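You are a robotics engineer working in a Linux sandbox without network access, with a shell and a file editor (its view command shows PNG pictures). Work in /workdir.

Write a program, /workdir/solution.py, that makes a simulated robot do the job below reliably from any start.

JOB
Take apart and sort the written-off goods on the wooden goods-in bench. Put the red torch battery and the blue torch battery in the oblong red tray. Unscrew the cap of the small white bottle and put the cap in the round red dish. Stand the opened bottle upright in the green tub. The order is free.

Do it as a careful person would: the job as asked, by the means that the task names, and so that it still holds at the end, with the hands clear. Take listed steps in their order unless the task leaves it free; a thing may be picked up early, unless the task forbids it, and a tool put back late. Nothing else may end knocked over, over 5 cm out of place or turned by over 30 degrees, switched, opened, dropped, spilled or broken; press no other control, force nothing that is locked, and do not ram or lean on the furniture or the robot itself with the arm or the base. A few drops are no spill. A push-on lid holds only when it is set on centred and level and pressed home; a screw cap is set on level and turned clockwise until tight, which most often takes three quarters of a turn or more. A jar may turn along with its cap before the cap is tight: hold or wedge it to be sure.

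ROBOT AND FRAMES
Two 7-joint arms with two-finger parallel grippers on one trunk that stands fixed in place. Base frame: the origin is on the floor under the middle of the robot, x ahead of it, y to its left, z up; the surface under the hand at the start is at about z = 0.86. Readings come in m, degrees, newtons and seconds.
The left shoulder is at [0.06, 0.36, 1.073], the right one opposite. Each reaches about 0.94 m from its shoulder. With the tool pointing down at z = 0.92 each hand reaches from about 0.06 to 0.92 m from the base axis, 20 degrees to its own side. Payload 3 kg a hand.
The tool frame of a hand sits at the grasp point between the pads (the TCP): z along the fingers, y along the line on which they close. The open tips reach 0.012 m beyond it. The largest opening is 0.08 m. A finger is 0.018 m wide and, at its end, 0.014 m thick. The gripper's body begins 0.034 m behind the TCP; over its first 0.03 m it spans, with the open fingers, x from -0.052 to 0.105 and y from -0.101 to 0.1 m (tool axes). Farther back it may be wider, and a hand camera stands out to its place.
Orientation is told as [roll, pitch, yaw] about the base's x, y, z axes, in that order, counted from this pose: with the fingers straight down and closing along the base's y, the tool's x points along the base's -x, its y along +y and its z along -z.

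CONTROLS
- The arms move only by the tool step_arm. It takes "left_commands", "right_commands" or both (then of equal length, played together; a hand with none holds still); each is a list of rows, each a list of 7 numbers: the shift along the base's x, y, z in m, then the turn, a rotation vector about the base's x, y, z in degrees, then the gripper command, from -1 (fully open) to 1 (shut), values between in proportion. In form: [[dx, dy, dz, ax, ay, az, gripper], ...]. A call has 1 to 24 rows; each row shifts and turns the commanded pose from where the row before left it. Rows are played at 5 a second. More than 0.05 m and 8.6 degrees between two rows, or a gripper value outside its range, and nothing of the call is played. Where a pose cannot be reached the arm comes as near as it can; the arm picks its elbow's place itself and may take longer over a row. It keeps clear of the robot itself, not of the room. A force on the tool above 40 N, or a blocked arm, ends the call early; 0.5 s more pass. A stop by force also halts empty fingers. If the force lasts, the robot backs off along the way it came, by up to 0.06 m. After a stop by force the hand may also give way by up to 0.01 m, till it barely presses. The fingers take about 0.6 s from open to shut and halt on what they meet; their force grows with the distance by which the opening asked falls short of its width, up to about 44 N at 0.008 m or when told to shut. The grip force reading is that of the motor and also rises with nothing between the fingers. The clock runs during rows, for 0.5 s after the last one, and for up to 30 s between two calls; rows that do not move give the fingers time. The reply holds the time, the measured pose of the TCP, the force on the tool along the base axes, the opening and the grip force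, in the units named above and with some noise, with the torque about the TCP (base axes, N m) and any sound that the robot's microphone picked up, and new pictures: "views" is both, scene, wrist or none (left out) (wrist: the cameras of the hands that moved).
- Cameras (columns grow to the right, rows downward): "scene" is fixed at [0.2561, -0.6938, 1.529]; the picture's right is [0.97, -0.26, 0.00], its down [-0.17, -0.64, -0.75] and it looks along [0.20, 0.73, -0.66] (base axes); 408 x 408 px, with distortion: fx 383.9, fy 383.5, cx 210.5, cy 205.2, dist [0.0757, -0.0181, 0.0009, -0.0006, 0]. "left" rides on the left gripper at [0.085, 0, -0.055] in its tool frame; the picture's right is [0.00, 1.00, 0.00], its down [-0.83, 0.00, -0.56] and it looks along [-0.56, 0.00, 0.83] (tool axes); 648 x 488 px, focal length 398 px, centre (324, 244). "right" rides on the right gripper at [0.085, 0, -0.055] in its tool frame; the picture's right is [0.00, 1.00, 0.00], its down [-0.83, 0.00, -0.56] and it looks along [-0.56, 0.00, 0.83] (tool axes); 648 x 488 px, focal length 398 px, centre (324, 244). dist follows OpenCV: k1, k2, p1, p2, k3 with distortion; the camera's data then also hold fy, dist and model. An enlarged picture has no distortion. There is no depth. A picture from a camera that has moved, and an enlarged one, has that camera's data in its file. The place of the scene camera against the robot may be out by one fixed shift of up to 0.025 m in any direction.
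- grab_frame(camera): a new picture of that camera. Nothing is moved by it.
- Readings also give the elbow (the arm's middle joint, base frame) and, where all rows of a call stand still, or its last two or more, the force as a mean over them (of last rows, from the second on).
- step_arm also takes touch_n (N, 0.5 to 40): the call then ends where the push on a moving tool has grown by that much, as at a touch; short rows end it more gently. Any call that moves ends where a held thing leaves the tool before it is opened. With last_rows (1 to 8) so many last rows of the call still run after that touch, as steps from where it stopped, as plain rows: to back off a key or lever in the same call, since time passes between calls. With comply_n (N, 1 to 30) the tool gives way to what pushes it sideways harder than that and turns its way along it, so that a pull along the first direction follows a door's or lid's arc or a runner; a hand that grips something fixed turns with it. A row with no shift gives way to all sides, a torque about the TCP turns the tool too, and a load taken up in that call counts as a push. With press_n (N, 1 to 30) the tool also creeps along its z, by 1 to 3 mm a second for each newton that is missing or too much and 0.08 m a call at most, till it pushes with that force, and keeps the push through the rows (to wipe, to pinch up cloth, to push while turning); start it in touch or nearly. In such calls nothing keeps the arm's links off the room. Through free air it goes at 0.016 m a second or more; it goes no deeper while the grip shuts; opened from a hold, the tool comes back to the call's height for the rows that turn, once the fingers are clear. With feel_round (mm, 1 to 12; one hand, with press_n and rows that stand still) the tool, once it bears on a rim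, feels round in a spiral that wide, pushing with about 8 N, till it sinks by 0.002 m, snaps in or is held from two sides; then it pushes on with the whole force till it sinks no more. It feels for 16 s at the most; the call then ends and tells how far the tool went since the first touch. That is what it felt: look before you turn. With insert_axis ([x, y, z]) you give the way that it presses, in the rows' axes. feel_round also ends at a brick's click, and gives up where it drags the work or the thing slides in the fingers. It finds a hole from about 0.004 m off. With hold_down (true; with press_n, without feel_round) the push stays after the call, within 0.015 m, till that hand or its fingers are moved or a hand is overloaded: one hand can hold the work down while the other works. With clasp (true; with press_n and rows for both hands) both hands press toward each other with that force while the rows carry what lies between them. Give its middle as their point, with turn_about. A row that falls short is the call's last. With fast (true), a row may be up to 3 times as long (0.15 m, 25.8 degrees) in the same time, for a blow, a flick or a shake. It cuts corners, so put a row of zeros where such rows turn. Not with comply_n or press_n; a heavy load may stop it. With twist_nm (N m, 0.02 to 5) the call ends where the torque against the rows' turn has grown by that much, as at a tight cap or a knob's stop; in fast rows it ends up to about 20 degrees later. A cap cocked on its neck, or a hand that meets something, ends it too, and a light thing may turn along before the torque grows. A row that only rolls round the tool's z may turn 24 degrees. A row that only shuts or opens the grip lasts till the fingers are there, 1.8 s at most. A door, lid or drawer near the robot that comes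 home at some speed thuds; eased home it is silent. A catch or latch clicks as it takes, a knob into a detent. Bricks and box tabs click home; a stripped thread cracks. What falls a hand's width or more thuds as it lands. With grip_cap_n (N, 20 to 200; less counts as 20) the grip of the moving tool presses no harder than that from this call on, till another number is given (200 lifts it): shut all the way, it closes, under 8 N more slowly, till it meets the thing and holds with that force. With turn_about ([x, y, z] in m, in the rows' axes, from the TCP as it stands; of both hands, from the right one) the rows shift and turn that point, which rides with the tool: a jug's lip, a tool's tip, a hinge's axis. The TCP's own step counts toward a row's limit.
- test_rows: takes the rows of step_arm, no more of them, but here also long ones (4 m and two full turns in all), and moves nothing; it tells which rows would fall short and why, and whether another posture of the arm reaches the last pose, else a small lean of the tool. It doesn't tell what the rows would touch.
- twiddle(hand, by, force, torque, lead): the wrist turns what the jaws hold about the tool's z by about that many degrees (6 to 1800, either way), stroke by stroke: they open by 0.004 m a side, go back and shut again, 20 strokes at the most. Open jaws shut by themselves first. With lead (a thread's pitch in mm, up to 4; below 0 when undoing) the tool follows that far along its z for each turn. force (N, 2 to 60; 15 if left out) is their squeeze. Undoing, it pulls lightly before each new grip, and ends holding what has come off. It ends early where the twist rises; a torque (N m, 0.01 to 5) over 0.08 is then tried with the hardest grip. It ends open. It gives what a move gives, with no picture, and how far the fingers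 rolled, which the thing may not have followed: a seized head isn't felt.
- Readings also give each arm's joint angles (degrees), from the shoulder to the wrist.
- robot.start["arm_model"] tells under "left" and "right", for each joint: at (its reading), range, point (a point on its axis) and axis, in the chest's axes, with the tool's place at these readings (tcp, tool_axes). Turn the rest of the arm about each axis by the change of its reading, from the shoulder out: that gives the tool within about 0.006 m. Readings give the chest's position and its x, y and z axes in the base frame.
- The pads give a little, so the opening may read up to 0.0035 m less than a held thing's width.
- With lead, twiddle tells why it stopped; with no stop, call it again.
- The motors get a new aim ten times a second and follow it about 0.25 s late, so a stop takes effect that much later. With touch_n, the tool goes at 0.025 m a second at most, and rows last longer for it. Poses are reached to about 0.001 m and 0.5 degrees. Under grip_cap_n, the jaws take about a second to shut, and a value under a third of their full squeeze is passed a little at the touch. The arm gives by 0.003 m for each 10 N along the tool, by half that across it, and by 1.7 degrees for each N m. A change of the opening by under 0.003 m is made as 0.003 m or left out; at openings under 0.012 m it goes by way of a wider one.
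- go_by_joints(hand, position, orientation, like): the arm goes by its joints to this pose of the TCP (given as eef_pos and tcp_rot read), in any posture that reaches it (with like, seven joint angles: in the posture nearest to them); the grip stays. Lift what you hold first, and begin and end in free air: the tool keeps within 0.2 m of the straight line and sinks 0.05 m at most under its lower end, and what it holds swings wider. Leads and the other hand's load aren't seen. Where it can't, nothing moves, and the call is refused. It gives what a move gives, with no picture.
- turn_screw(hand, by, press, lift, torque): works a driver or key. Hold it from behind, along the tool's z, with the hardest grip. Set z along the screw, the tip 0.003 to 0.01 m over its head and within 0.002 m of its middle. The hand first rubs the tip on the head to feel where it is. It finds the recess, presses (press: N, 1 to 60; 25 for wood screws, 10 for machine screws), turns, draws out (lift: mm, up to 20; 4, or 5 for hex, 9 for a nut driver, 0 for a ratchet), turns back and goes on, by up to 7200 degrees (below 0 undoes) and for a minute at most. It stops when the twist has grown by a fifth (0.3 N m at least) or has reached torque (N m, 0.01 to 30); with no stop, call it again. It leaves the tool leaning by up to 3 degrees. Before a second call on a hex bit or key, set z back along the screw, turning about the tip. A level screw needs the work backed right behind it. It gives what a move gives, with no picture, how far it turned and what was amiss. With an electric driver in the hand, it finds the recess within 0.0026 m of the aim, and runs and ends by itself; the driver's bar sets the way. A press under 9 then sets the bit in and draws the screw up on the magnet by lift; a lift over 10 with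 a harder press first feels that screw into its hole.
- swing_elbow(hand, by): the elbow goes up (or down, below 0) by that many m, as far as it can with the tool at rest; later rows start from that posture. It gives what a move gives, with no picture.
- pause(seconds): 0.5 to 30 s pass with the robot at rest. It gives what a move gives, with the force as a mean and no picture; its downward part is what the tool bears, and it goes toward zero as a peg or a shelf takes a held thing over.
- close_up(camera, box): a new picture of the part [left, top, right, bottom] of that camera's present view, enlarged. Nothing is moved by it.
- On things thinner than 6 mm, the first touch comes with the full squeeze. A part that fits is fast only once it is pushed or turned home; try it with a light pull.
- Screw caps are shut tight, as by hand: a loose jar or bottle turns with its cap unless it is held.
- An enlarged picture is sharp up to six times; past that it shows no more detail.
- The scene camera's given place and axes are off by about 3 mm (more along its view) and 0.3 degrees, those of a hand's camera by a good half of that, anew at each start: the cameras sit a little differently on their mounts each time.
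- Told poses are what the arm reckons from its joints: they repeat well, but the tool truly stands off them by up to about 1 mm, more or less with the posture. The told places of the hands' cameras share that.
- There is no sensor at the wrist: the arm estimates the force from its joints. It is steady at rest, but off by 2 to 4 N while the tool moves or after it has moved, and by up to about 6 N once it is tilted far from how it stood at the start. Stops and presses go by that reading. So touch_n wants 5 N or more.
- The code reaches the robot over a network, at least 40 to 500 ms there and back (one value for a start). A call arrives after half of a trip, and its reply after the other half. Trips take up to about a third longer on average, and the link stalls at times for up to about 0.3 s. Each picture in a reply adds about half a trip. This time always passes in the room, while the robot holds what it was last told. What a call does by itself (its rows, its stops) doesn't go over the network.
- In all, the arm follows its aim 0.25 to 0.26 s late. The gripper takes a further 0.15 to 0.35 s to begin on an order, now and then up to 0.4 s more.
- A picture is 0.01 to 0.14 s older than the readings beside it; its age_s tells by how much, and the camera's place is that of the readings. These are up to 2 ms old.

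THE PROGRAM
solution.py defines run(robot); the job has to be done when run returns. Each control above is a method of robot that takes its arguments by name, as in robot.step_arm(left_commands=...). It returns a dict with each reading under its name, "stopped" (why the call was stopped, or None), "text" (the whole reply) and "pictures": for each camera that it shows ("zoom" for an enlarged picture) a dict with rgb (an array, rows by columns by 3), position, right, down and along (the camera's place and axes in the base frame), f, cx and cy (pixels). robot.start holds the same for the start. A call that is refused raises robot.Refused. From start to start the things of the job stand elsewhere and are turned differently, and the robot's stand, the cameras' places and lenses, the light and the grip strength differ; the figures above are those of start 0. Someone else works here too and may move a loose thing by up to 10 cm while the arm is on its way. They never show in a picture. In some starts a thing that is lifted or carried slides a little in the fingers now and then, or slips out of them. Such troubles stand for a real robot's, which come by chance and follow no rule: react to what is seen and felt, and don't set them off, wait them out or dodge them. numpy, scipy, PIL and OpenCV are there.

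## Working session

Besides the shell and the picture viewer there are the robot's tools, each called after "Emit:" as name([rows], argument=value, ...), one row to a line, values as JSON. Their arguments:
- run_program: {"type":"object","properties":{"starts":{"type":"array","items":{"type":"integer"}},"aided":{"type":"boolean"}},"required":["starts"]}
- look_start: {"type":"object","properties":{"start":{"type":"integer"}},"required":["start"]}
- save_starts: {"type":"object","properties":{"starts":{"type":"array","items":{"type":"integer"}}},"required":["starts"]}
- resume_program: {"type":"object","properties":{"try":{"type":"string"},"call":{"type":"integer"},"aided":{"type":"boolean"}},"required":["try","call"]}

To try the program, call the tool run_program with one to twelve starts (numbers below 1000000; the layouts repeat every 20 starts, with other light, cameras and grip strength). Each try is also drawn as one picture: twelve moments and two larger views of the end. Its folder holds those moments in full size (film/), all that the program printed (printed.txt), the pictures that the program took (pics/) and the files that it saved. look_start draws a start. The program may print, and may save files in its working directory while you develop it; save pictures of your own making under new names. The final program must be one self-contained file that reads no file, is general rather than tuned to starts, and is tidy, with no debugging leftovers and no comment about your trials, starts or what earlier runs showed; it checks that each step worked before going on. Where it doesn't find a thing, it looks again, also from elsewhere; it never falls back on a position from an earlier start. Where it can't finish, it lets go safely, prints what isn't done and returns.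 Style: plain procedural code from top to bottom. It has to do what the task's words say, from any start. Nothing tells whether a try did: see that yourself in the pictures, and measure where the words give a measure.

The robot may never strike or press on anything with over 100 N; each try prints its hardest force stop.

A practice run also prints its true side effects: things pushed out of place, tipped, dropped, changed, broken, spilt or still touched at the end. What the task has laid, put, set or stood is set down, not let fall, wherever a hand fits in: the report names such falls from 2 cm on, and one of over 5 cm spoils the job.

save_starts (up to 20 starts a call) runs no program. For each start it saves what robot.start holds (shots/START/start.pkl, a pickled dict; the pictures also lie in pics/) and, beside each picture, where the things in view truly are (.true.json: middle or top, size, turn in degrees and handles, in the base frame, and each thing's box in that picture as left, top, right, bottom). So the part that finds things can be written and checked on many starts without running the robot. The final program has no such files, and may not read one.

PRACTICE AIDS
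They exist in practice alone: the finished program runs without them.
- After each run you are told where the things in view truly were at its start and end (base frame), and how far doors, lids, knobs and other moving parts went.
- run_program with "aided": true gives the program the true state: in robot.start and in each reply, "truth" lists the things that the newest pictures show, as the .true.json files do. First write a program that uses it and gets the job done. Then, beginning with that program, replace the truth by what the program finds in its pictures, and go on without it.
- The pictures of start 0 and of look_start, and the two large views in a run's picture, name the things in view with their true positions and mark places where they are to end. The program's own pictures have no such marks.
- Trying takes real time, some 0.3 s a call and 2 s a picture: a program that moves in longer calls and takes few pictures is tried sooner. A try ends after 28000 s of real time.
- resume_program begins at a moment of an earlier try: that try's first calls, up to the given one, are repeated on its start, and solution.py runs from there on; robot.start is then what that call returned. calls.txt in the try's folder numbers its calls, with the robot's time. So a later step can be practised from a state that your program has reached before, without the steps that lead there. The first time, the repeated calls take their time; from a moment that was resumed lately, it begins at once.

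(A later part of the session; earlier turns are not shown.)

Emit:
run_program(starts=[0], aided=true)

```text
start 0: the program ran to its end; ended at 51 s after 15 calls; force stops 0; side effects: pill bottle is still touched; pill bottle/cap is still touched; picture: runs/002_start0/film.png
truly, at the start (base frame, m): torch battery middle [0.37, 0.05, 0.89], turned 180.0 degrees; faulty goods tray top [0.43, 0.25, 0.864], turned -180.0 degrees; torch battery middle [0.49, 0.06, 0.89], turned 180.0 degrees; pill bottle middle [0.47, -0.1, 0.908], turned -180.0 degrees; ball dish top [0.45, -0.3, 0.864], turned 180.0 degrees; food waste tub top [0.62, -0.3, 0.863], turned -180.0 degrees; lid middle [0.47, -0.1, 0.95], turned 180.0 degrees; ball dish middle [0.45, -0.3, 0.878], turned 180.0 degrees; food waste tub middle [0.62, -0.3, 0.89], turned -180.0 degrees; faulty goods tray middle [0.43, 0.25, 0.882], turned -180.0 degrees; rubber stamp middle [0.7, -0.15, 0.899], turned -90.0 degrees; delivery note middle [0.65, 0.04, 0.86], turned -94.0 degrees; empty carton middle [0.7, 0.42, 0.95], turned -87.0 degrees
truly, at the end (base frame, m): torch battery middle [0.37, 0.05, 0.89], turned 180.0 degrees; pill bottle middle [0.47, -0.098, 1.047], turned 178.0 degrees; ball dish top [0.45, -0.3, 0.864], turned 180.0 degrees; food waste tub top [0.62, -0.3, 0.863], turned -180.0 degrees; lid middle [0.47, -0.099, 1.099], turned -180.0 degrees; ball dish middle [0.45, -0.3, 0.878], turned 180.0 degrees; rubber stamp middle [0.7, -0.15, 0.899], turned -90.0 degrees; delivery note middle [0.65, 0.04, 0.86], turned -94.0 degrees; food waste tub middle [0.62, -0.3, 0.89], turned -180.0 degrees; faulty goods tray middle [0.43, 0.25, 0.882], turned -180.0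 degrees
, 1.0325] [76.6, -90.0, -156.4] F [-3.4, -1.9, 0.0] M [-0.17, -0.13, 0.37] w 0.0484 43.6 [143.0, -95.6, -93.9, 141.0, -2.3, -24.1, -94.7] [0.3601, 0.4827, 1.0359]
    right [0.4706, -0.0993, 1.0903] [-0.1, 0.0, 0.2] F [1.1, 1.2, 0.7] M [-0.18, -0.16, 0.04] w 0.0436 44.3 [10.8, -12.1, 20.5, 128.4, 4.6, 63.1, 28.6] [0.064, -0.33, 1.3981]
twiddle t 50.7 stopped it has come off its thread and is still held
    left [0.4696, -0.0979, 1.0338] [-111.5, -90.0, 31.7] F [-1.5, -0.9, -0.3] M [-0.12, -0.02, 0.17] w 0.048 42.0 [143.0, -95.6, -93.8, 141.0, -2.2, -24.3, -94.6] [0.36, 0.4831, 1.037]
    right [0.4699, -0.0993, 1.1] [0.4, 0.6, -179.7] F [0.8, -0.7, -0.3] M [-0.13, 0.09, -0.33] w 0.0436 26.5 [27.5, -12.0, 4.9, 127.8, 0.5, 63.9, -148.2] [0.0699, -0.347, 1.3991]
time: 50.7
left_eef_pos: [0.4696, -0.0979, 1.0338]
left_tcp_rot: [-111.5, -90.0, 31.7]
left_contact_force: [-1.5, -0.9, -0.3]
left_moment: [-0.12, -0.02, 0.17]
left_gripper_width: 0.048
left_grasp_force: 42.0
left_joint angles: [143.0, -95.6, -93.8, 141.0, -2.2, -24.3, -94.6]
left_elbow: [0.36, 0.4831, 1.037]
right_eef_pos: [0.4699, -0.0993, 1.1]
right_tcp_rot: [0.4, 0.6, -179.7]
right_contact_force: [0.8, -0.7, -0.3]
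right_moment: [-0.13, 0.09, -0.33]
right_gripper_width: 0.0436
right_grasp_force: 26.5
right_joint angles: [27.5, -12.0, 4.9, 127.8, 0.5, 63.9, -148.2]
right_elbow: [0.0699, -0.347, 1.3991]
chest position: [-0.0001, 0.0002, 1.073]
chest axes: [[1.0, 0.0, 0.0], [0.0, 1.0, 0.0], [0.0, 0.0, 1.0]]
fingers rolled: -360.0
strokes: 3
stopped: it has come off its thread and is still held
{'stopped': 'it has come off its thread and is still held', 'time': 50.7, 'left_eef_pos': [0.4696, -0.0979, 1.0338], 'left_tcp_rot': [-111.5, -90.0, 31.7], 'left_contact_force': [-1.5, -0.9, -0.3], 'left_moment': [-0.12, -0.02, 0.17], 'left_gripper_width': 0.048, 'left_grasp_force': 42.0, 'left_joint angles': [143.0, -95.6, -93.8, 141.0, -2.2, -24.3, -94.6], 'left_elbow': [0.36, 0.4831, 1.037], 'right_eef_pos': [0.4699, -0.0993, 1.1], 'right_tcp_rot': [0.4, 0.6, -179.7], 'right_contact_force': [0.8, -0.7, -0.3], 'right_moment': [-0.13, 0.09, -0.33], 'right_gripper_width': 0.0436, 'right_grasp_force': 26.5, 'right_joint angles': [27.5, -12.0, 4.9, 127.8, 0.5, 63.9, -148.2], 'right_elbow': [0.0699, -0.347, 1.3991], 'chest position': [-0.0001, 0.0002, 1.073], 'chest axes': [[1.0, 0.0, 0.0], [0.0, 1.0, 0.0], [0.0, 0.0, 1.0]], 'fingers rolled': -360.0, 'strokes': 3}
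left t None stopped None
right t None stopped None
```

```bash
cd /workdir; ls runs/002_start0 runs/002_start0/pics runs/002_start0/film; cat runs/002_start0/calls.txt | cut -c1-200; grep -v '^[a-z_ ]*: ' runs/002_start0/printed.txt | cut -c1-220 | head -60
```

```text
runs/002_start0:
calls.txt
film
film.png
log.pkl
pics
printed.txt
solution.py

runs/002_start0/film:
00_0s.png
01_5s.png
02_11s.png
03_11s.png
04_15s.png
05_19s.png
06_21s.png
07_26s.png
08_27s.png
09_27s.png
10_51s.png
11_51s.png

runs/002_start0/pics:
000_left.json
000_left.png
000_right.json
000_right.png
000_scene.json
000_scene.png
001_left.json
001_left.png
002_right.json
002_right.png
005_right.json
005_right.png
006_right.json
006_right.png
007_right.json
007_right.png
009_right.json
009_right.png
010_right.json
010_right.png
010_scene.json
010_scene.png
011_left.json
011_left.png
011_scene.json
011_scene.png
012_left.json
012_left.png
012_scene.json
012_scene.png
013_left.json
013_left.png
013_scene.json
013_scene.png
014_left.json
014_left.png
014_scene.json
014_scene.png
017_left.json
017_left.png
018_right.json
018_right.png
1 1.9 s step_arm
2 3.9 s step_arm
3 5.5 s step_arm
4 7.8 s step_arm
5 9.0 s step_arm
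6 11.1 s step_arm
7 13.4 s step_arm
8 15.2 s step_arm
9 19.0 s step_arm
10 20.8 s step_arm
11 25.5 s step_arm
12 27.4 s step_arm
13 50.7 s twiddle
14 50.9 s grab_frame
15 51.2 s grab_frame
start t 0.0 stopped None
    left [0.511, 0.1577, 1.1462] [0.1, 0.1, 0.1] F [0.0, 0.0, 0.0] M [0.0, 0.0, 0.0] w 0.0801 0.1 [17.6, -11.8, 6.1, 120.5, 1.3, 71.3, 23.2] [0.072, 0.347, 1.3989]
    right [0.5215, -0.254, 1.1204] [0.0, 0.0, -0.1] F [0.0, 0.0, 0.0] M [0.0, 0.0, 0.0] w 0.0801 0.0 [6.0, -14.8, 6.3, 127.4, 1.8, 67.3, 11.6] [0.0581, -0.3511, 1.3991]
survey t 1.9 stopped None
    left [0.3595, 0.2394, 1.2501] [-0.2, 5.0, -0.1] F [-0.8, -1.9, -1.1] M [0.1, -0.05, 0.03] w 0.0801 0.1 [17.0, -38.3, 2.4, 126.9, 3.3, 96.0, 18.9] [-0.066, 0.3951, 1.3718]
    right [0.5218, -0.2541, 1.1202] [0.0, 0.0, -0.1] F [1.1, 0.5, 1.0] M [-0.14, 0.13, -0.31] w 0.0801 0.0 [6.0, -14.8, 6.3, 127.4, 1.8, 67.3, 11.5] [0.0581, -0.3511, 1.3991]
survey t 3.9 stopped None
    left [0.3599, 0.2398, 1.2499] [-0.1, 5.2, -0.1] F [0.2, -1.6, 0.0] M [0.13, 0.16, 0.0] w 0.0801 0.1 [16.9, -38.0, 2.4, 126.7, 3.3, 96.1, 18.9] [-0.065, 0.394, 1.3728]
    right [0.3588, -0.2005, 1.2502] [0.1, 4.6, 0.0] F [0.3, 0.9, 1.2] M [-0.24, -0.15, -0.23] w 0.0801 0.0 [11.1, -36.6, 10.7, 125.2, 8.0, 95.3, 19.8] [-0.064, -0.369, 1.3752]
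right joints allow a turn about the tool's z of: [170.0, -320.0]
 t 5.5 stopped None
    left [0.4492, 0.3498, 1.1999] [-0.2, 0.0, 0.2] F [-0.5, 0.0, 0.0] M [-0.09, -0.21, 0.07] w 0.0801 0.0 [11.8, -31.2, -8.2, 129.9, -4.0, 81.0, 5.7] [-0.0292, 0.391, 1.386]
    right [0.3595, -0.2006, 1.2499] [-0.1, 4.9, 0.3] F [-0.7, -1.0, 2.1] M [0.05, -0.04, -0.16] w 0.0801 0.1 [11.1, -36.3, 10.7, 125.0, 7.8, 95.4, 19.7] [-0.062, -0.3691, 1.3762]
hover t 7.8 stopped None
    left [0.4495, 0.3499, 1.1996] [-0.1, -0.1, 0.2] F [-0.1, 0.2, 0.1] M [-0.15, -0.05, -0.01] w 0.0801 0.0 [11.8, -31.2, -8.1, 130.0, -4.2, 80.8, 5.8] [-0.03, 0.3909, 1.3859]
    right [0.4702, -0.0997, 1.0598] [0.2, 0.1, -0.4] F [-1.7, -0.2, -0.1] M [-0.13, -0.28, -0.11] w 0.0801 0.1 [10.6, -10.5, 21.0, 131.5, 4.6, 58.4, 29.2] [0.0729, -0.3282, 1.3979]
hover2 t 9.0 stopped None
    left [0.4491, 0.3497, 1.1997] [-0.1, -0.1, 0.2] F [-0.1, 0.9, -0.6] M [-0.17, -0.03, 0.03] w 0.0801 0.1 [11.8, -31.2, -8.1, 130.0, -4.2, 80.8, 5.8] [-0.03, 0.3909, 1.3859]
    right [0.4695, -0.1, 0.9853] [0.3, 0.0, 0.1] F [-0.4, 0.9, 2.2] M [-0.18, 0.08, -0.08] w 0.0801 0.0 [10.5, -4.4, 21.8, 137.1, 2.5, 46.8, 30.4] [0.1059, -0.3201, 1.394]
down t 11.1 stopped None
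    left [0.4493, 0.3498, 1.1997] [-0.1, -0.1, 0.2] F [0.1, 0.8, -1.2] M [-0.09, -0.05, 0.02] w 0.0801 0.1 [11.8, -31.2, -8.1, 130.0, -4.2, 80.9, 5.8] [-0.03, 0.3909, 1.3859]
    right [0.4698, -0.0994, 0.9527] [-0.2, 0.1, 0.1] F [-0.5, 1.0, 0.6] M [-0.37, -0.18, -0.04] w 0.0801 0.0 [10.5, -0.5, 22.0, 138.4, 0.1, 42.3, 32.3] [0.1272, -0.3159, 1.39]
grip t 13.4 stopped None
    left [0.4494, 0.3498, 1.1996] [-0.1, -0.1, 0.2] F [0.0, 0.7, -0.9] M [-0.09, -0.06, 0.03] w 0.0801 0.1 [11.8, -31.2, -8.1, 130.0, -4.2, 80.8, 5.8] [-0.03, 0.3909, 1.3859]
    right [0.4704, -0.1001, 0.9521] [-0.2, 0.1, 0.1] F [0.1, 0.8, 0.1] M [-0.13, -0.02, 0.06] w 0.0436 44.5 [10.4, -0.4, 21.9, 138.4, 0.1, 42.2, 32.2] [0.1272, -0.3159, 1.39]
right joints allow a turn about the tool's z of: [80.0, -240.0]
lift t 15.2 stopped None
    left [0.4493, 0.3497, 1.1997] [-0.1, -0.1, 0.2] F [-0.2, 0.3, -0.6] M [0.09, -0.05, -0.04] w 0.0801 0.0 [11.8, -31.2, -8.1, 130.0, -4.2, 80.9, 5.8] [-0.03, 0.3909, 1.3859]
    right [0.4701, -0.0995, 1.0906] [-0.2, 0.1, 0.1] F [0.6, 0.1, -0.5] M [-0.23, -0.11, -0.24] w 0.0436 43.6 [10.8, -12.1, 20.5, 128.3, 4.6, 63.3, 28.7] [0.064, -0.33, 1.3981]
B pre t 19.0 stopped None
    left [0.4359, 0.098, 1.1343] [88.9, -89.7, -168.7] F [-0.1, 0.2, 0.6] M [-0.14, 0.09, 0.04] w 0.0801 0.1 [98.8, -86.0, -76.0, 163.8, 15.5, -3.3, -91.3] [0.1869, 0.658, 1.115]
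    right [0.4701, -0.0998, 1.0904] [-0.2, 0.1, 0.1] F [-0.8, -1.3, 2.0] M [-0.11, -0.12, -0.24] w 0.0436 44.1 [10.8, -12.1, 20.5, 128.3, 4.6, 63.2, 28.7] [0.064, -0.33, 1.3981]
B pre2 t 20.8 stopped None
    left [0.453, -0.0021, 1.0327] [176.0, -90.0, 103.8] F [-1.3, 0.7, 0.1] M [-0.13, -0.06, 0.16] w 0.0801 0.0 [123.0, -96.1, -93.7, 154.2, 6.1, -17.4, -102.7] [0.2999, 0.5778, 1.034]
    right [0.4702, -0.0995, 1.0903] [-0.2, 0.1, 0.1] F [1.0, 0.8, 1.0] M [-0.02, 0.12, -0.06] w 0.0436 44.0 [10.8, -12.1, 20.5, 128.4, 4.6, 63.2, 28.7] [0.064, -0.33, 1.3981]
B in t 25.5 stopped None
    left [0.4703, -0.0979, 1.033] [-77.9, -90.0, -2.2] F [-1.3, -0.2, 0.9] M [-0.04, 0.04, 0.44] w 0.0801 0.0 [142.9, -95.5, -93.8, 140.8, -2.2, -23.7, -94.6] [0.36, 0.4842, 1.0372]
    right [0.4704, -0.0995, 1.0902] [-0.2, 0.1, 0.1] F [1.5, 1.0, 1.3] M [-0.01, 0.11, -0.04] w 0.0436 44.0 [10.8, -12.1, 20.5, 128.4, 4.6, 63.2, 28.7] [0.064, -0.33, 1.3981]
grip t 27.4 stopped None
    left [0.4691, -0.0977, 1.0325] [76.6, -90.0, -156.4] F [-3.4, -1.9, 0.0] M [-0.17, -0.13, 0.37] w 0.0484 43.6 [143.0, -95.6, -93.9, 141.0, -2.3, -24.1, -94.7] [0.3601, 0.4827, 1.0359]
    right [0.4706, -0.0993, 1.0903] [-0.1, 0.0, 0.2] F [1.1, 1.2, 0.7] M [-0.18, -0.16, 0.04] w 0.0436 44.3 [10.8, -12.1, 20.5, 128.4, 4.6, 63.1, 28.6] [0.064, -0.33, 1.3981]
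twiddle t 50.7 stopped it has come off its thread and is still held
    left [0.4696, -0.0979, 1.0338] [-111.5, -90.0, 31.7] F [-1.5, -0.9, -0.3] M [-0.12, -0.02, 0.17] w 0.048 42.0 [143.0, -95.6, -93.8, 141.0, -2.2, -24.3, -94.6] [0.36, 0.4831, 1.037]
    right [0.4699, -0.0993, 1.1] [0.4, 0.6, -179.7] F [0.8, -0.7, -0.3] M [-0.13, 0.09, -0.33] w 0.0436 26.5 [27.5, -12.0, 4.9, 127.8, 0.5, 63.9, -148.2] [0.0699, -0.347, 1.3991]
{'stopped': 'it has come off its thread and is still held', 'time': 50.7, 'left_eef_pos': [0.4696, -0.0979, 1.0338], 'left_tcp_rot': [-111.5, -90.0, 31.7], 'left_contact_force': [-1.5, -0.9, -0.3], 'left_moment': [-0.12,
left t None stopped None
right t None stopped None
```

View /workdir/runs/002_start0/film.png

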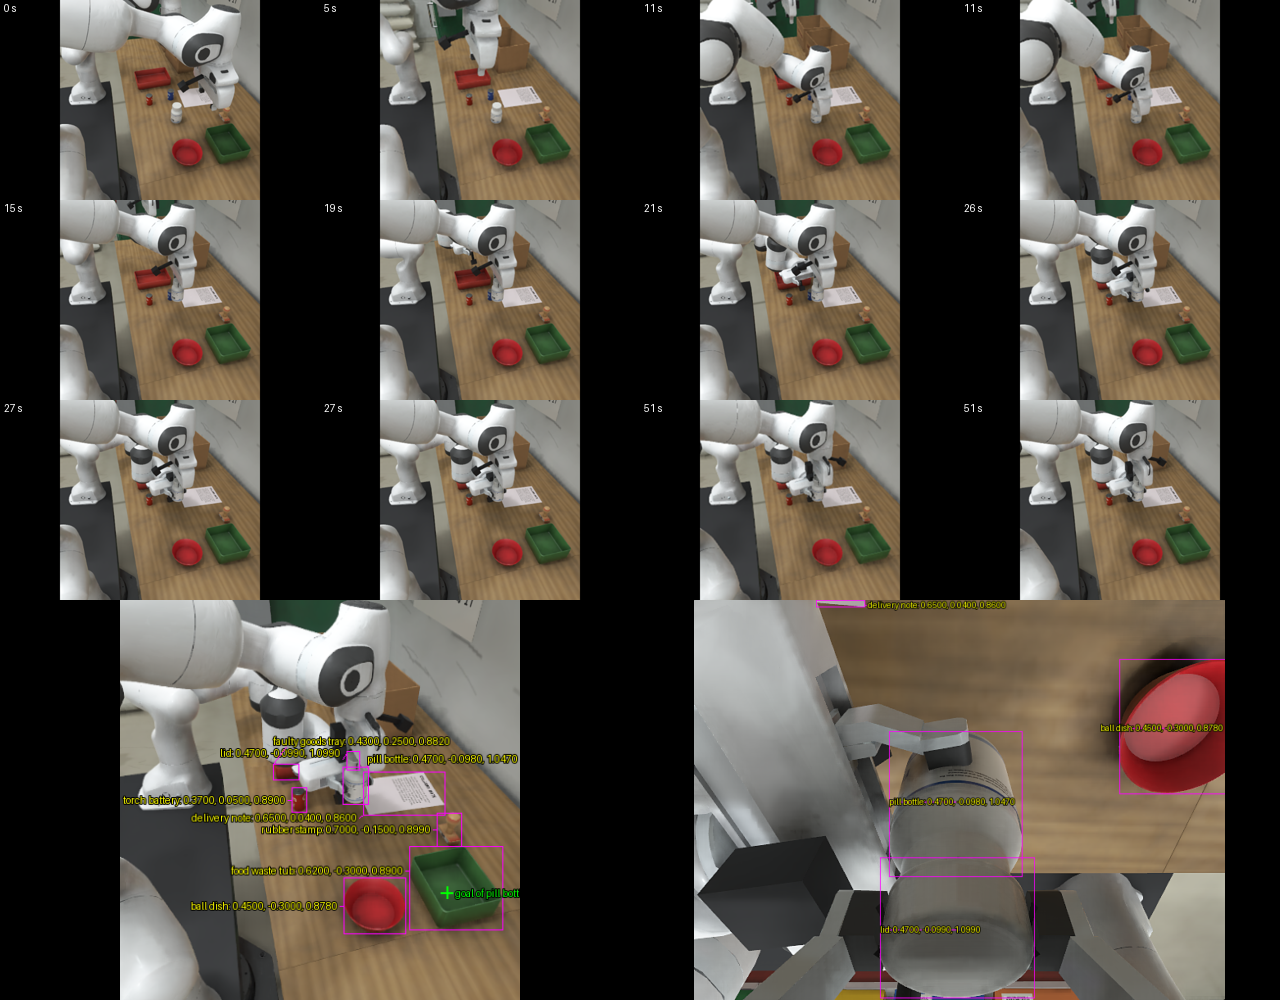

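```bash
cd /workdir; cat > mont.py <<'E'
import sys
from PIL import Image, ImageDraw
out=sys.argv[1]; cols=int(sys.argv[2]); w=int(sys.argv[3]); fs=sys.argv[4:]
h=w*488//648
W=Image.new('RGB',(w*cols,h*((len(fs)+cols-1)//cols)))
for i,f in enumerate(fs):
    im=Image.open(f).convert('RGB'); s=min(w/im.width,h/im.height); im=im.resize((int(im.width*s),int(im.height*s)))
    ImageDraw.Draw(im).text((3,3),f.split('/')[-1],fill=(255,255,0))
    W.paste(im,((i%cols)*w,(i//cols)*h))
W.save(out)
E
cd runs/002_start0/pics; python3 /workdir/mont.py /workdir/v/m.png 4 432 001_left.png 002_right.png 005_right.png 006_right.png 007_right.png 009_right.png 010_right.png 011_left.png 012_left.png 013_left.png 014_left.png 017_left.png
```

```text
(no output)
```

View /workdir/v/m.png

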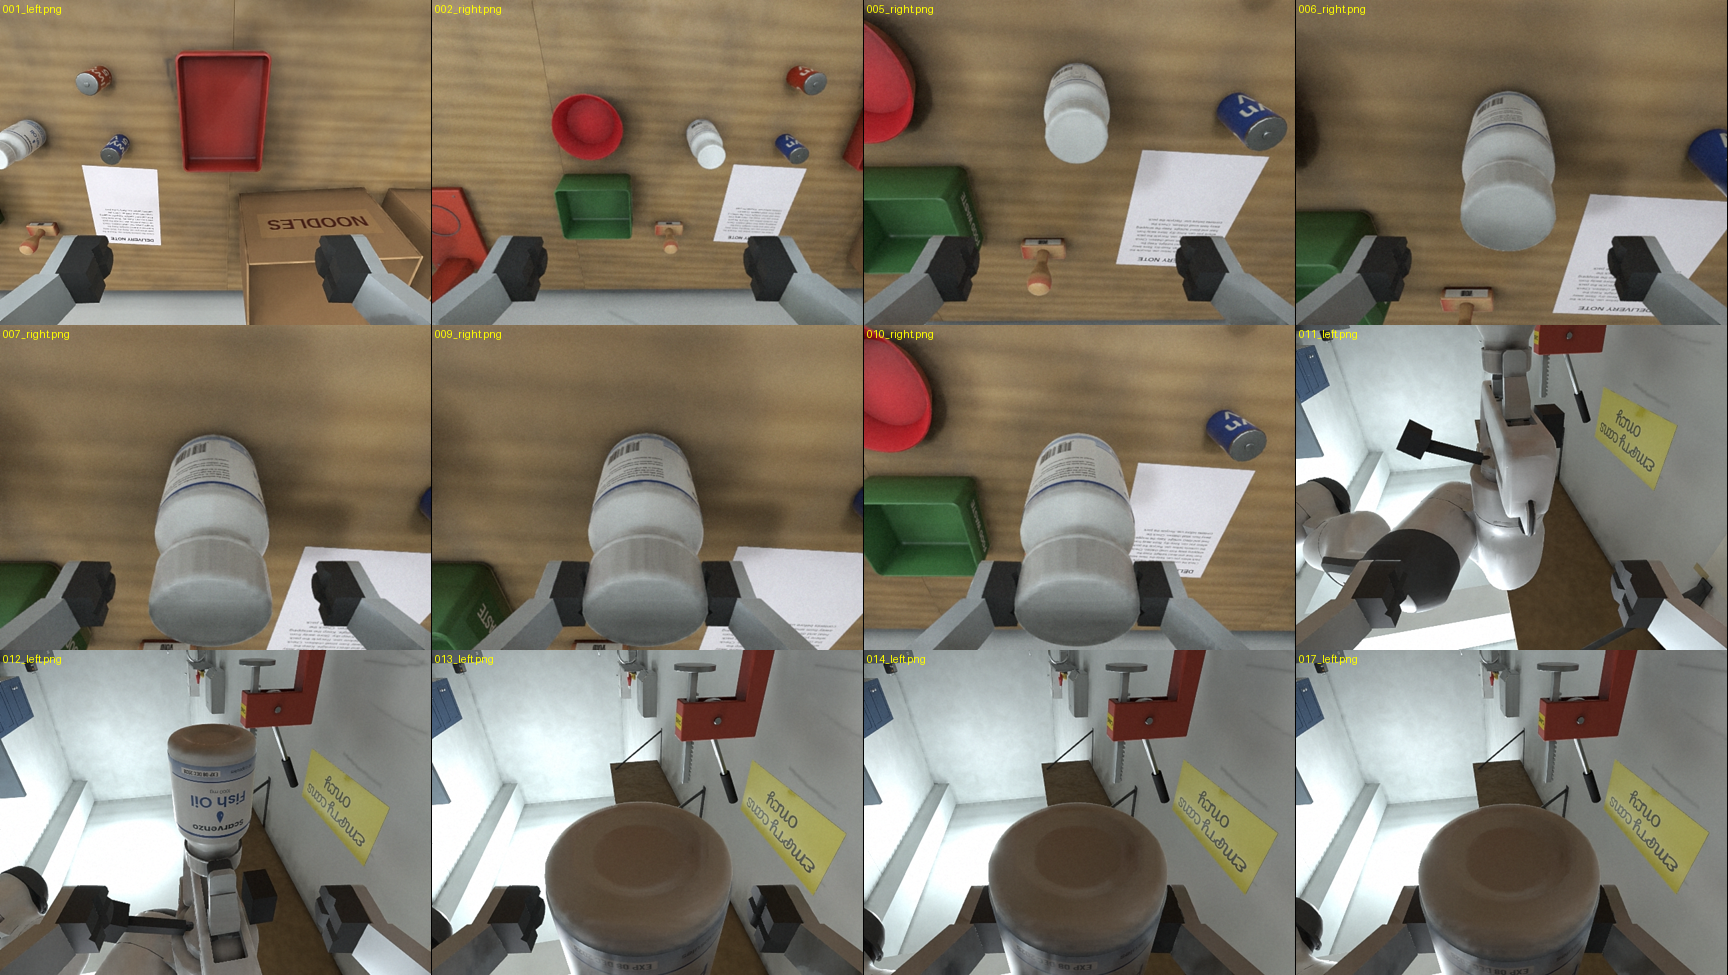

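```bash
cd /workdir; cat > kin.py <<'E'
import pickle, numpy as np
from scipy.spatial.transform import Rotation as Rot
from scipy.optimize import least_squares
M=pickle.load(open('/workdir/shots/0/start.pkl','rb'))['arm_model']
R0=np.diag([-1.,1,-1]); CH=np.array([0,0,1.073])
def ori(yaw=0,pitch=0,roll=0): return Rot.from_euler('xyz',[roll,pitch,yaw],degrees=True).as_matrix()@R0
def fk(h,q):
    m=M[h]; R=np.eye(3); t=np.zeros(3); pts=[]
    for i in range(7):
        p=np.array(m['point'][i]); a=np.array(m['axis'][i]); a=a/np.linalg.norm(a)
        pts.append(R@p+t+CH)
        Ri=Rot.from_rotvec(a*np.radians(q[i]-m['at'][i])).as_matrix()
        t=t+R@(p-Ri@p); R=R@Ri
    return R@np.array(m['tcp'])+t+CH, R@np.array(m['tool_axes']).T, np.array(pts)
def ik(h,p,R,q0,w=1e-3):
    rg=np.array(M[h]['range'])
    def f(q):
        a,B,_=fk(h,q); return np.r_[(a-p)*10,Rot.from_matrix(B@R.T).as_rotvec()*2,w*np.radians(q-q0)]
    s=least_squares(f,np.clip(q0,rg[:,0]+1,rg[:,1]-1),bounds=(rg[:,0],rg[:,1]))
    return s.x,np.linalg.norm(s.fun[:6]),np.minimum(s.x-rg[:,0],rg[:,1]-s.x).min()
if __name__=='__main__':
    rng=np.random.default_rng(0); rg=np.array(M['left']['range'])
    for P in ([0.5,-0.05,1.02],):
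      for yaw in (-30,-45,-60,-75,-90,-105):
        sols=[]
        for k in range(60):
            q,e,m=ik('left',np.array(P),ori(yaw,-90),rng.uniform(rg[:,0],rg[:,1]))
            if e<1e-2:
                pts=fk('left',q)[2]
                if pts[3][2]>1.08: sols.append((m,q,pts))
        sols.sort(key=lambda s:-s[0])
        for m,q,pts in sols[:4]: print(P,yaw,round(m),q.round(),'elbow',pts[3].round(2),'wrist',pts[4].round(2))
E
python3 kin.py
```

```text
[0.5, -0.05, 1.02] -30 8 [ -54.  -32.  102.  138. -156.   47. -164.] elbow [0.02 0.17 1.33] wrist [0.31 0.03 1.1 ]
[0.5, -0.05, 1.02] -30 8 [ 128.   39.  -80.  137. -156.   44. -158.] elbow [-0.01  0.15  1.31] wrist [0.3  0.02 1.1 ]
[0.5, -0.05, 1.02] -30 8 [ -51.  -41.  100.  137. -156.   43. -156.] elbow [-0.01  0.14  1.3 ] wrist [0.3  0.02 1.1 ]
[0.5, -0.05, 1.02] -30 8 [ 129.   45.  -81.  136. -156.   42. -152.] elbow [-0.02  0.13  1.29] wrist [0.3  0.02 1.1 ]
[0.5, -0.05, 1.02] -60 14 [ -31.   18.   69.  138.  150.   52. -179.] elbow [0.21 0.36 1.36] wrist [0.4  0.13 1.11]
[0.5, -0.05, 1.02] -60 13 [ -27.   15.   64.  139.  151.   53. -176.] elbow [0.2  0.35 1.37] wrist [0.39 0.13 1.11]
[0.5, -0.05, 1.02] -60 11 [  12.    7.   26.  140.  153.   58. -168.] elbow [0.16 0.3  1.38] wrist [0.38 0.12 1.11]
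[0.5, -0.05, 1.02] -60 11 [  40.    6.   -2.  140.  153.   59. -165.] elbow [0.15 0.29 1.38] wrist [0.38 0.12 1.11]
[0.5, -0.05, 1.02] -75 39 [ -33.   23.   67.  135.  125.   51. -167.] elbow [0.23 0.38 1.35] wrist [0.43 0.14 1.11]
[0.5, -0.05, 1.02] -75 38 [ -29.   20.   62.  135.  126.   54. -164.] elbow [0.22 0.36 1.36] wrist [0.42 0.14 1.1 ]
[0.5, -0.05, 1.02] -75 38 [ -28.   19.   62.  135.  126.   54. -164.] elbow [0.22 0.36 1.36] wrist [0.42 0.14 1.1 ]
[0.5, -0.05, 1.02] -75 37 [ -26.   18.   60.  135.  127.   55. -163.] elbow [0.22 0.36 1.36] wrist [0.42 0.14 1.1 ]
[0.5, -0.05, 1.02] -90 44 [ -33.   29.   65.  130.  101.   53. -154.] elbow [0.26 0.4  1.33] wrist [0.46 0.16 1.1 ]
[0.5, -0.05, 1.02] -90 43 [ -10.   17.   39.  131.  108.   66. -151.] elbow [0.22 0.34 1.36] wrist [0.46 0.16 1.1 ]
[0.5, -0.05, 1.02] -90 43 [  -3.   16.   31.  131.  109.   68. -150.] elbow [0.22 0.32 1.36] wrist [0.46 0.16 1.1 ]
[0.5, -0.05, 1.02] -90 43 [   1.   15.   27.  131.  110.   69. -150.] elbow [0.21 0.32 1.36] wrist [0.46 0.16 1.1 ]
[0.5, -0.05, 1.02] -105 51 [   4.   21.   21.  123.   93.   79. -143.] elbow [0.24 0.32 1.34] wrist [0.5  0.16 1.09]
[0.5, -0.05, 1.02] -105 51 [ -22.   29.   50.  123.   84.   67. -143.] elbow [0.27 0.37 1.32] wrist [0.5  0.16 1.09]
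[0.5, -0.05, 1.02] -105 51 [ -22.   29.   51.  123.   84.   67. -143.] elbow [0.27 0.38 1.32] wrist [0.5  0.16 1.09]
[0.5, -0.05, 1.02] -105 51 [  21.   20.    3.  123.   97.   84. -143.] elbow [0.23 0.29 1.34] wrist [0.5  0.16 1.09]
```

```bash
cd /workdir; cat > solution.py <<'E'
import numpy as np, pickle
from scipy.spatial.transform import Rotation as Rot
R0=np.diag([-1.,1,-1])
def ori(yaw=0,pitch=0,roll=0): return Rot.from_euler('xyz',[roll,pitch,yaw],degrees=True).as_matrix()@R0
S={}; G={'left':-1,'right':-1}; LOG=[]; T={}; OUT=open('dev.txt','w')
def note(r,tag='',h=None):
    S.update(r); LOG.append((tag,r))
    s=f"{tag} t {S.get('time')} stopped {r.get('stopped')}"
    if h: s+=f" {h} {r[h+'_eef_pos']} F {r[h+'_contact_force']} w {r[h+'_gripper_width']} {r[h+'_grasp_force']} q {np.round(r[h+'_joint angles']).astype(int).tolist()}"
    for l in r['text'].split('\n'):
        if 'sound' in l or 'heard' in l: s+=' ## '+l
    print(s,file=OUT)
    for t in r.get('truth',[]):
        if 'centre' not in t or 'size' not in t: continue
        n=t['name']; c=np.array(t['centre'])
        if n=='torch battery':
            ks=[k for k in ('b0','b1') if k in T]
            n=min(ks,key=lambda k:np.linalg.norm(T[k]-c)) if len(ks)==2 else ('b0' if not ks else ('b1' if np.linalg.norm(T['b0']-c)>0.03 else 'b0'))
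        if n in T and np.linalg.norm(T[n]-c)>0.0025: print('      moved',n,T[n],c,'tilt',t['tilt'],'yaw',t['yaw'],file=OUT)
        T[n]=c
    OUT.flush()
    return r
def pose(h):
    a=S[h+'_tcp_rot']; return np.array(S[h+'_eef_pos']),ori(a[2],a[1],a[0])
def move(robot,h,p,R=None,step=0.03,tag='',**kw):
    p0,Ra=pose(h); R=Ra if R is None else R
    d=np.array(p)-p0; rv=Rot.from_matrix(R@Ra.T).as_rotvec(degrees=True)
    n=int(max(1,np.ceil(np.linalg.norm(d)/step),np.ceil(np.linalg.norm(rv)/8)))
    rows=[list(d/n)+list(rv/n)+[G[h]]]*n
    while rows:
        r=note(robot.step_arm(**{h+'_commands':rows[:24]},**kw),tag,h); rows=rows[24:]
    return r
def grip(robot,h,g,**kw):
    G[h]=g
    return note(robot.step_arm(**{h+'_commands':[[0]*6+[g]]},**kw),'grip',h)
def pick(robot,h,n,top,zg):
    for dz in (0.10,0.025):
        for k in range(3):
            c=T[n].copy(); move(robot,h,[c[0],c[1],top+dz],ori(),views='wrist',tag='hover '+n)
            if np.linalg.norm(c-T[n])<0.003: break
    move(robot,h,[c[0],c[1],zg],ori(),views='wrist',tag='down '+n,touch_n=8)
    grip(robot,h,1)
def run(robot):
    note(robot.start,'start')
    try:
        move(robot,'left',[0.38,0.24,1.27],ori(0,5),views='wrist',tag='survey')
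        move(robot,'right',[0.38,-0.2,1.27],ori(0,5),views='wrist',tag='survey')
        move(robot,'right',[0.38,-0.3,1.27],ori(0,5))
        for n,dx in (('b0',-0.04),('b1',0.04)):
            pick(robot,'left',n,0.921,0.902)
            c=T[n]; move(robot,'left',[c[0],c[1],0.99],ori(),views='wrist',tag='lift')
            for k in range(3):
                t=T['faulty goods tray'].copy(); move(robot,'left',[t[0]+dx,t[1],0.99],ori(),views='wrist',tag='over tray')
                if np.linalg.norm(t-T['faulty goods tray'])<0.003: break
            move(robot,'left',[t[0]+dx,t[1],0.93],ori(),views='wrist',tag='lower')
            move(robot,'left',[t[0]+dx,t[1],0.898],ori(),views='wrist',tag='set',touch_n=6,step=0.003)
            grip(robot,'left',-0.4)
            move(robot,'left',[t[0]+dx,t[1],1.03],ori(),views='wrist',tag='clear')
            G['left']=-1
        b=T['pill bottle']
        move(robot,'left',[b[0],b[1]+0.32,1.17],ori(-90,0),tag='B yaw')
        move(robot,'left',[b[0],b[1]+0.22,1.12],ori(-90,-90),tag='B tilt')
        pick(robot,'right','pill bottle',0.959,0.952)
        b=pose('right')[0]; ZH=1.075
        move(robot,'right',[b[0],b[1],ZH],ori(),views='wrist',tag='lift')
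        RB=ori(-90,-90); z=RB[:,2]; pb=np.array([b[0],b[1],ZH-0.092+0.038])
        move(robot,'left',pb-0.07*z,RB,views='both',tag='B pre2')
        move(robot,'left',pb,RB,tag='B in',touch_n=8)
        grip(robot,'left',1,views='both')
        for i in range(3):
            r=note(robot.twiddle(hand='right',by=-720,force=30,torque=2,lead=-3),'twiddle','right'); print(r['text'].split('\n')[-3:],file=OUT)
            if S['right_gripper_width']<0.046: break
        p,R=pose('right')
        move(robot,'right',p+[0,0,0.03],views='wrist',tag='cap off')
        d=T['ball dish']; q=S['right_joint angles'][6]
        move(robot,'right',p+[0,0,0.05],ori(S['right_tcp_rot'][2]/2 if abs(S['right_tcp_rot'][2])<150 else 90),tag='unwind')
        move(robot,'right',p+[0,0,0.05],ori(),views='wrist',tag='unwind')
        for k in range(3):
            d=T['ball dish'].copy(); move(robot,'right',[d[0],d[1],1.12],ori(),views='wrist',tag='over dish')
            move(robot,'right',[d[0],d[1],0.98],ori(),views='wrist',tag='over dish')
            if np.linalg.norm(d-T['ball dish'])<0.003: break
        move(robot,'right',[d[0],d[1],0.90],ori(),views='wrist',tag='lower')
        move(robot,'right',[d[0],d[1],0.868],ori(),views='wrist',tag='set',touch_n=6,step=0.003)
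        grip(robot,'right',-0.3)
        move(robot,'right',[d[0],d[1],0.98],ori(),views='wrist',tag='clear')
        G['right']=-1
        move(robot,'right',[d[0],d[1],1.17],ori(),views='wrist',tag='clear')
        move(robot,'right',[b[0],b[1],1.17],ori(),views='wrist',tag='over open')
        c=T['pill bottle']
        move(robot,'right',[c[0],c[1],c[2]+0.048+0.03],ori(),views='wrist',tag='over open')
        move(robot,'right',[c[0],c[1],c[2]+0.040],ori(),views='wrist',tag='neck',touch_n=8)
        grip(robot,'right',1)
        grip(robot,'left',-1)
        move(robot,'left',pb-0.07*z,RB,tag='B out',views='wrist')
        move(robot,'left',pb-0.22*z+[0,0,0.1],RB,tag='B out')
        for k in range(3):
            d=T['food waste tub'].copy(); move(robot,'right',[d[0],d[1],1.05],ori(),views='wrist',tag='over tub')
            if np.linalg.norm(d-T['food waste tub'])<0.003: break
        move(robot,'right',[d[0],d[1],0.975],ori(),views='wrist',tag='lower')
        move(robot,'right',[d[0],d[1],0.94],ori(),views='wrist',tag='set',touch_n=6,step=0.003)
        grip(robot,'right',-1)
        move(robot,'right',[d[0],d[1],1.08],ori(),views='wrist',tag='clear')
        move(robot,'right',[0.38,-0.2,1.27],ori(0,5),views='wrist',tag='survey')
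        move(robot,'left',[0.42,0.32,1.22],ori(-90,0))
        move(robot,'left',[0.38,0.24,1.27],ori(0,5),views='wrist',tag='survey')
    finally:
        pickle.dump(LOG,open('log.pkl','wb'))
E
```

```text
(no output)
```

Emit:
run_program(starts=[1], aided=true)

```text
start 1: the program ran to its end; ended at 154 s after 67 calls; force stops 0; side effects: pill bottle tipped; pill bottle was dropped, not set down; picture: runs/003_start1/film.png
truly, at the start (base frame, m): torch battery middle [0.37, 0.0, 0.89], turned 180.0 degrees; faulty goods tray top [0.43, 0.2, 0.864], turned 180.0 degrees; torch battery middle [0.49, 0.01, 0.89], turned 180.0 degrees; pill bottle middle [0.47, -0.15, 0.908], turned 180.0 degrees; ball dish top [0.45, -0.35, 0.864], turned 180.0 degrees; food waste tub top [0.62, -0.35, 0.863], turned 180.0 degrees; lid middle [0.47, -0.15, 0.95], turned 180.0 degrees; ball dish middle [0.45, -0.35, 0.878], turned 180.0 degrees; food waste tub middle [0.62, -0.35, 0.89], turned 180.0 degrees; delivery note middle [0.65, -0.01, 0.86], turned -94.0 degrees; rubber stamp middle [0.7, -0.2, 0.899], turned -90.0 degrees; faulty goods tray middle [0.43, 0.2, 0.882], turned 180.0 degrees; empty carton middle [0.7, 0.37, 0.95], turned -87.0 degrees
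truly, at the end (base frame, m): torch battery middle [0.39, 0.199, 0.894], turned 180.0 degrees; faulty goods tray top [0.43, 0.2, 0.864], turned 180.0 degrees; torch battery middle [0.471, 0.2, 0.894], turned 180.0 degrees; pill bottle middle [0.39, -0.282, 0.886], turned -77.0 degrees; ball dish top [0.45, -0.354, 0.864], turned -179.0 degrees; food waste tub top [0.62, -0.35, 0.863], turned 180.0 degrees; lid middle [0.495, -0.129, 0.869], turned -96.0 degrees; ball dish middle [0.45, -0.354, 0.878], turned -179.0 degrees; rubber stamp middle [0.7, -0.2, 0.899], turned -90.0 degrees; food waste tub middle [0.62, -0.35, 0.89], turned 180.0 degrees; delivery note middle [0.65, -0.01, 0.86], turned -94.0 degrees; faulty goods tray middle [0.43, 0.2, 0.882], turned 180.0 degrees
```

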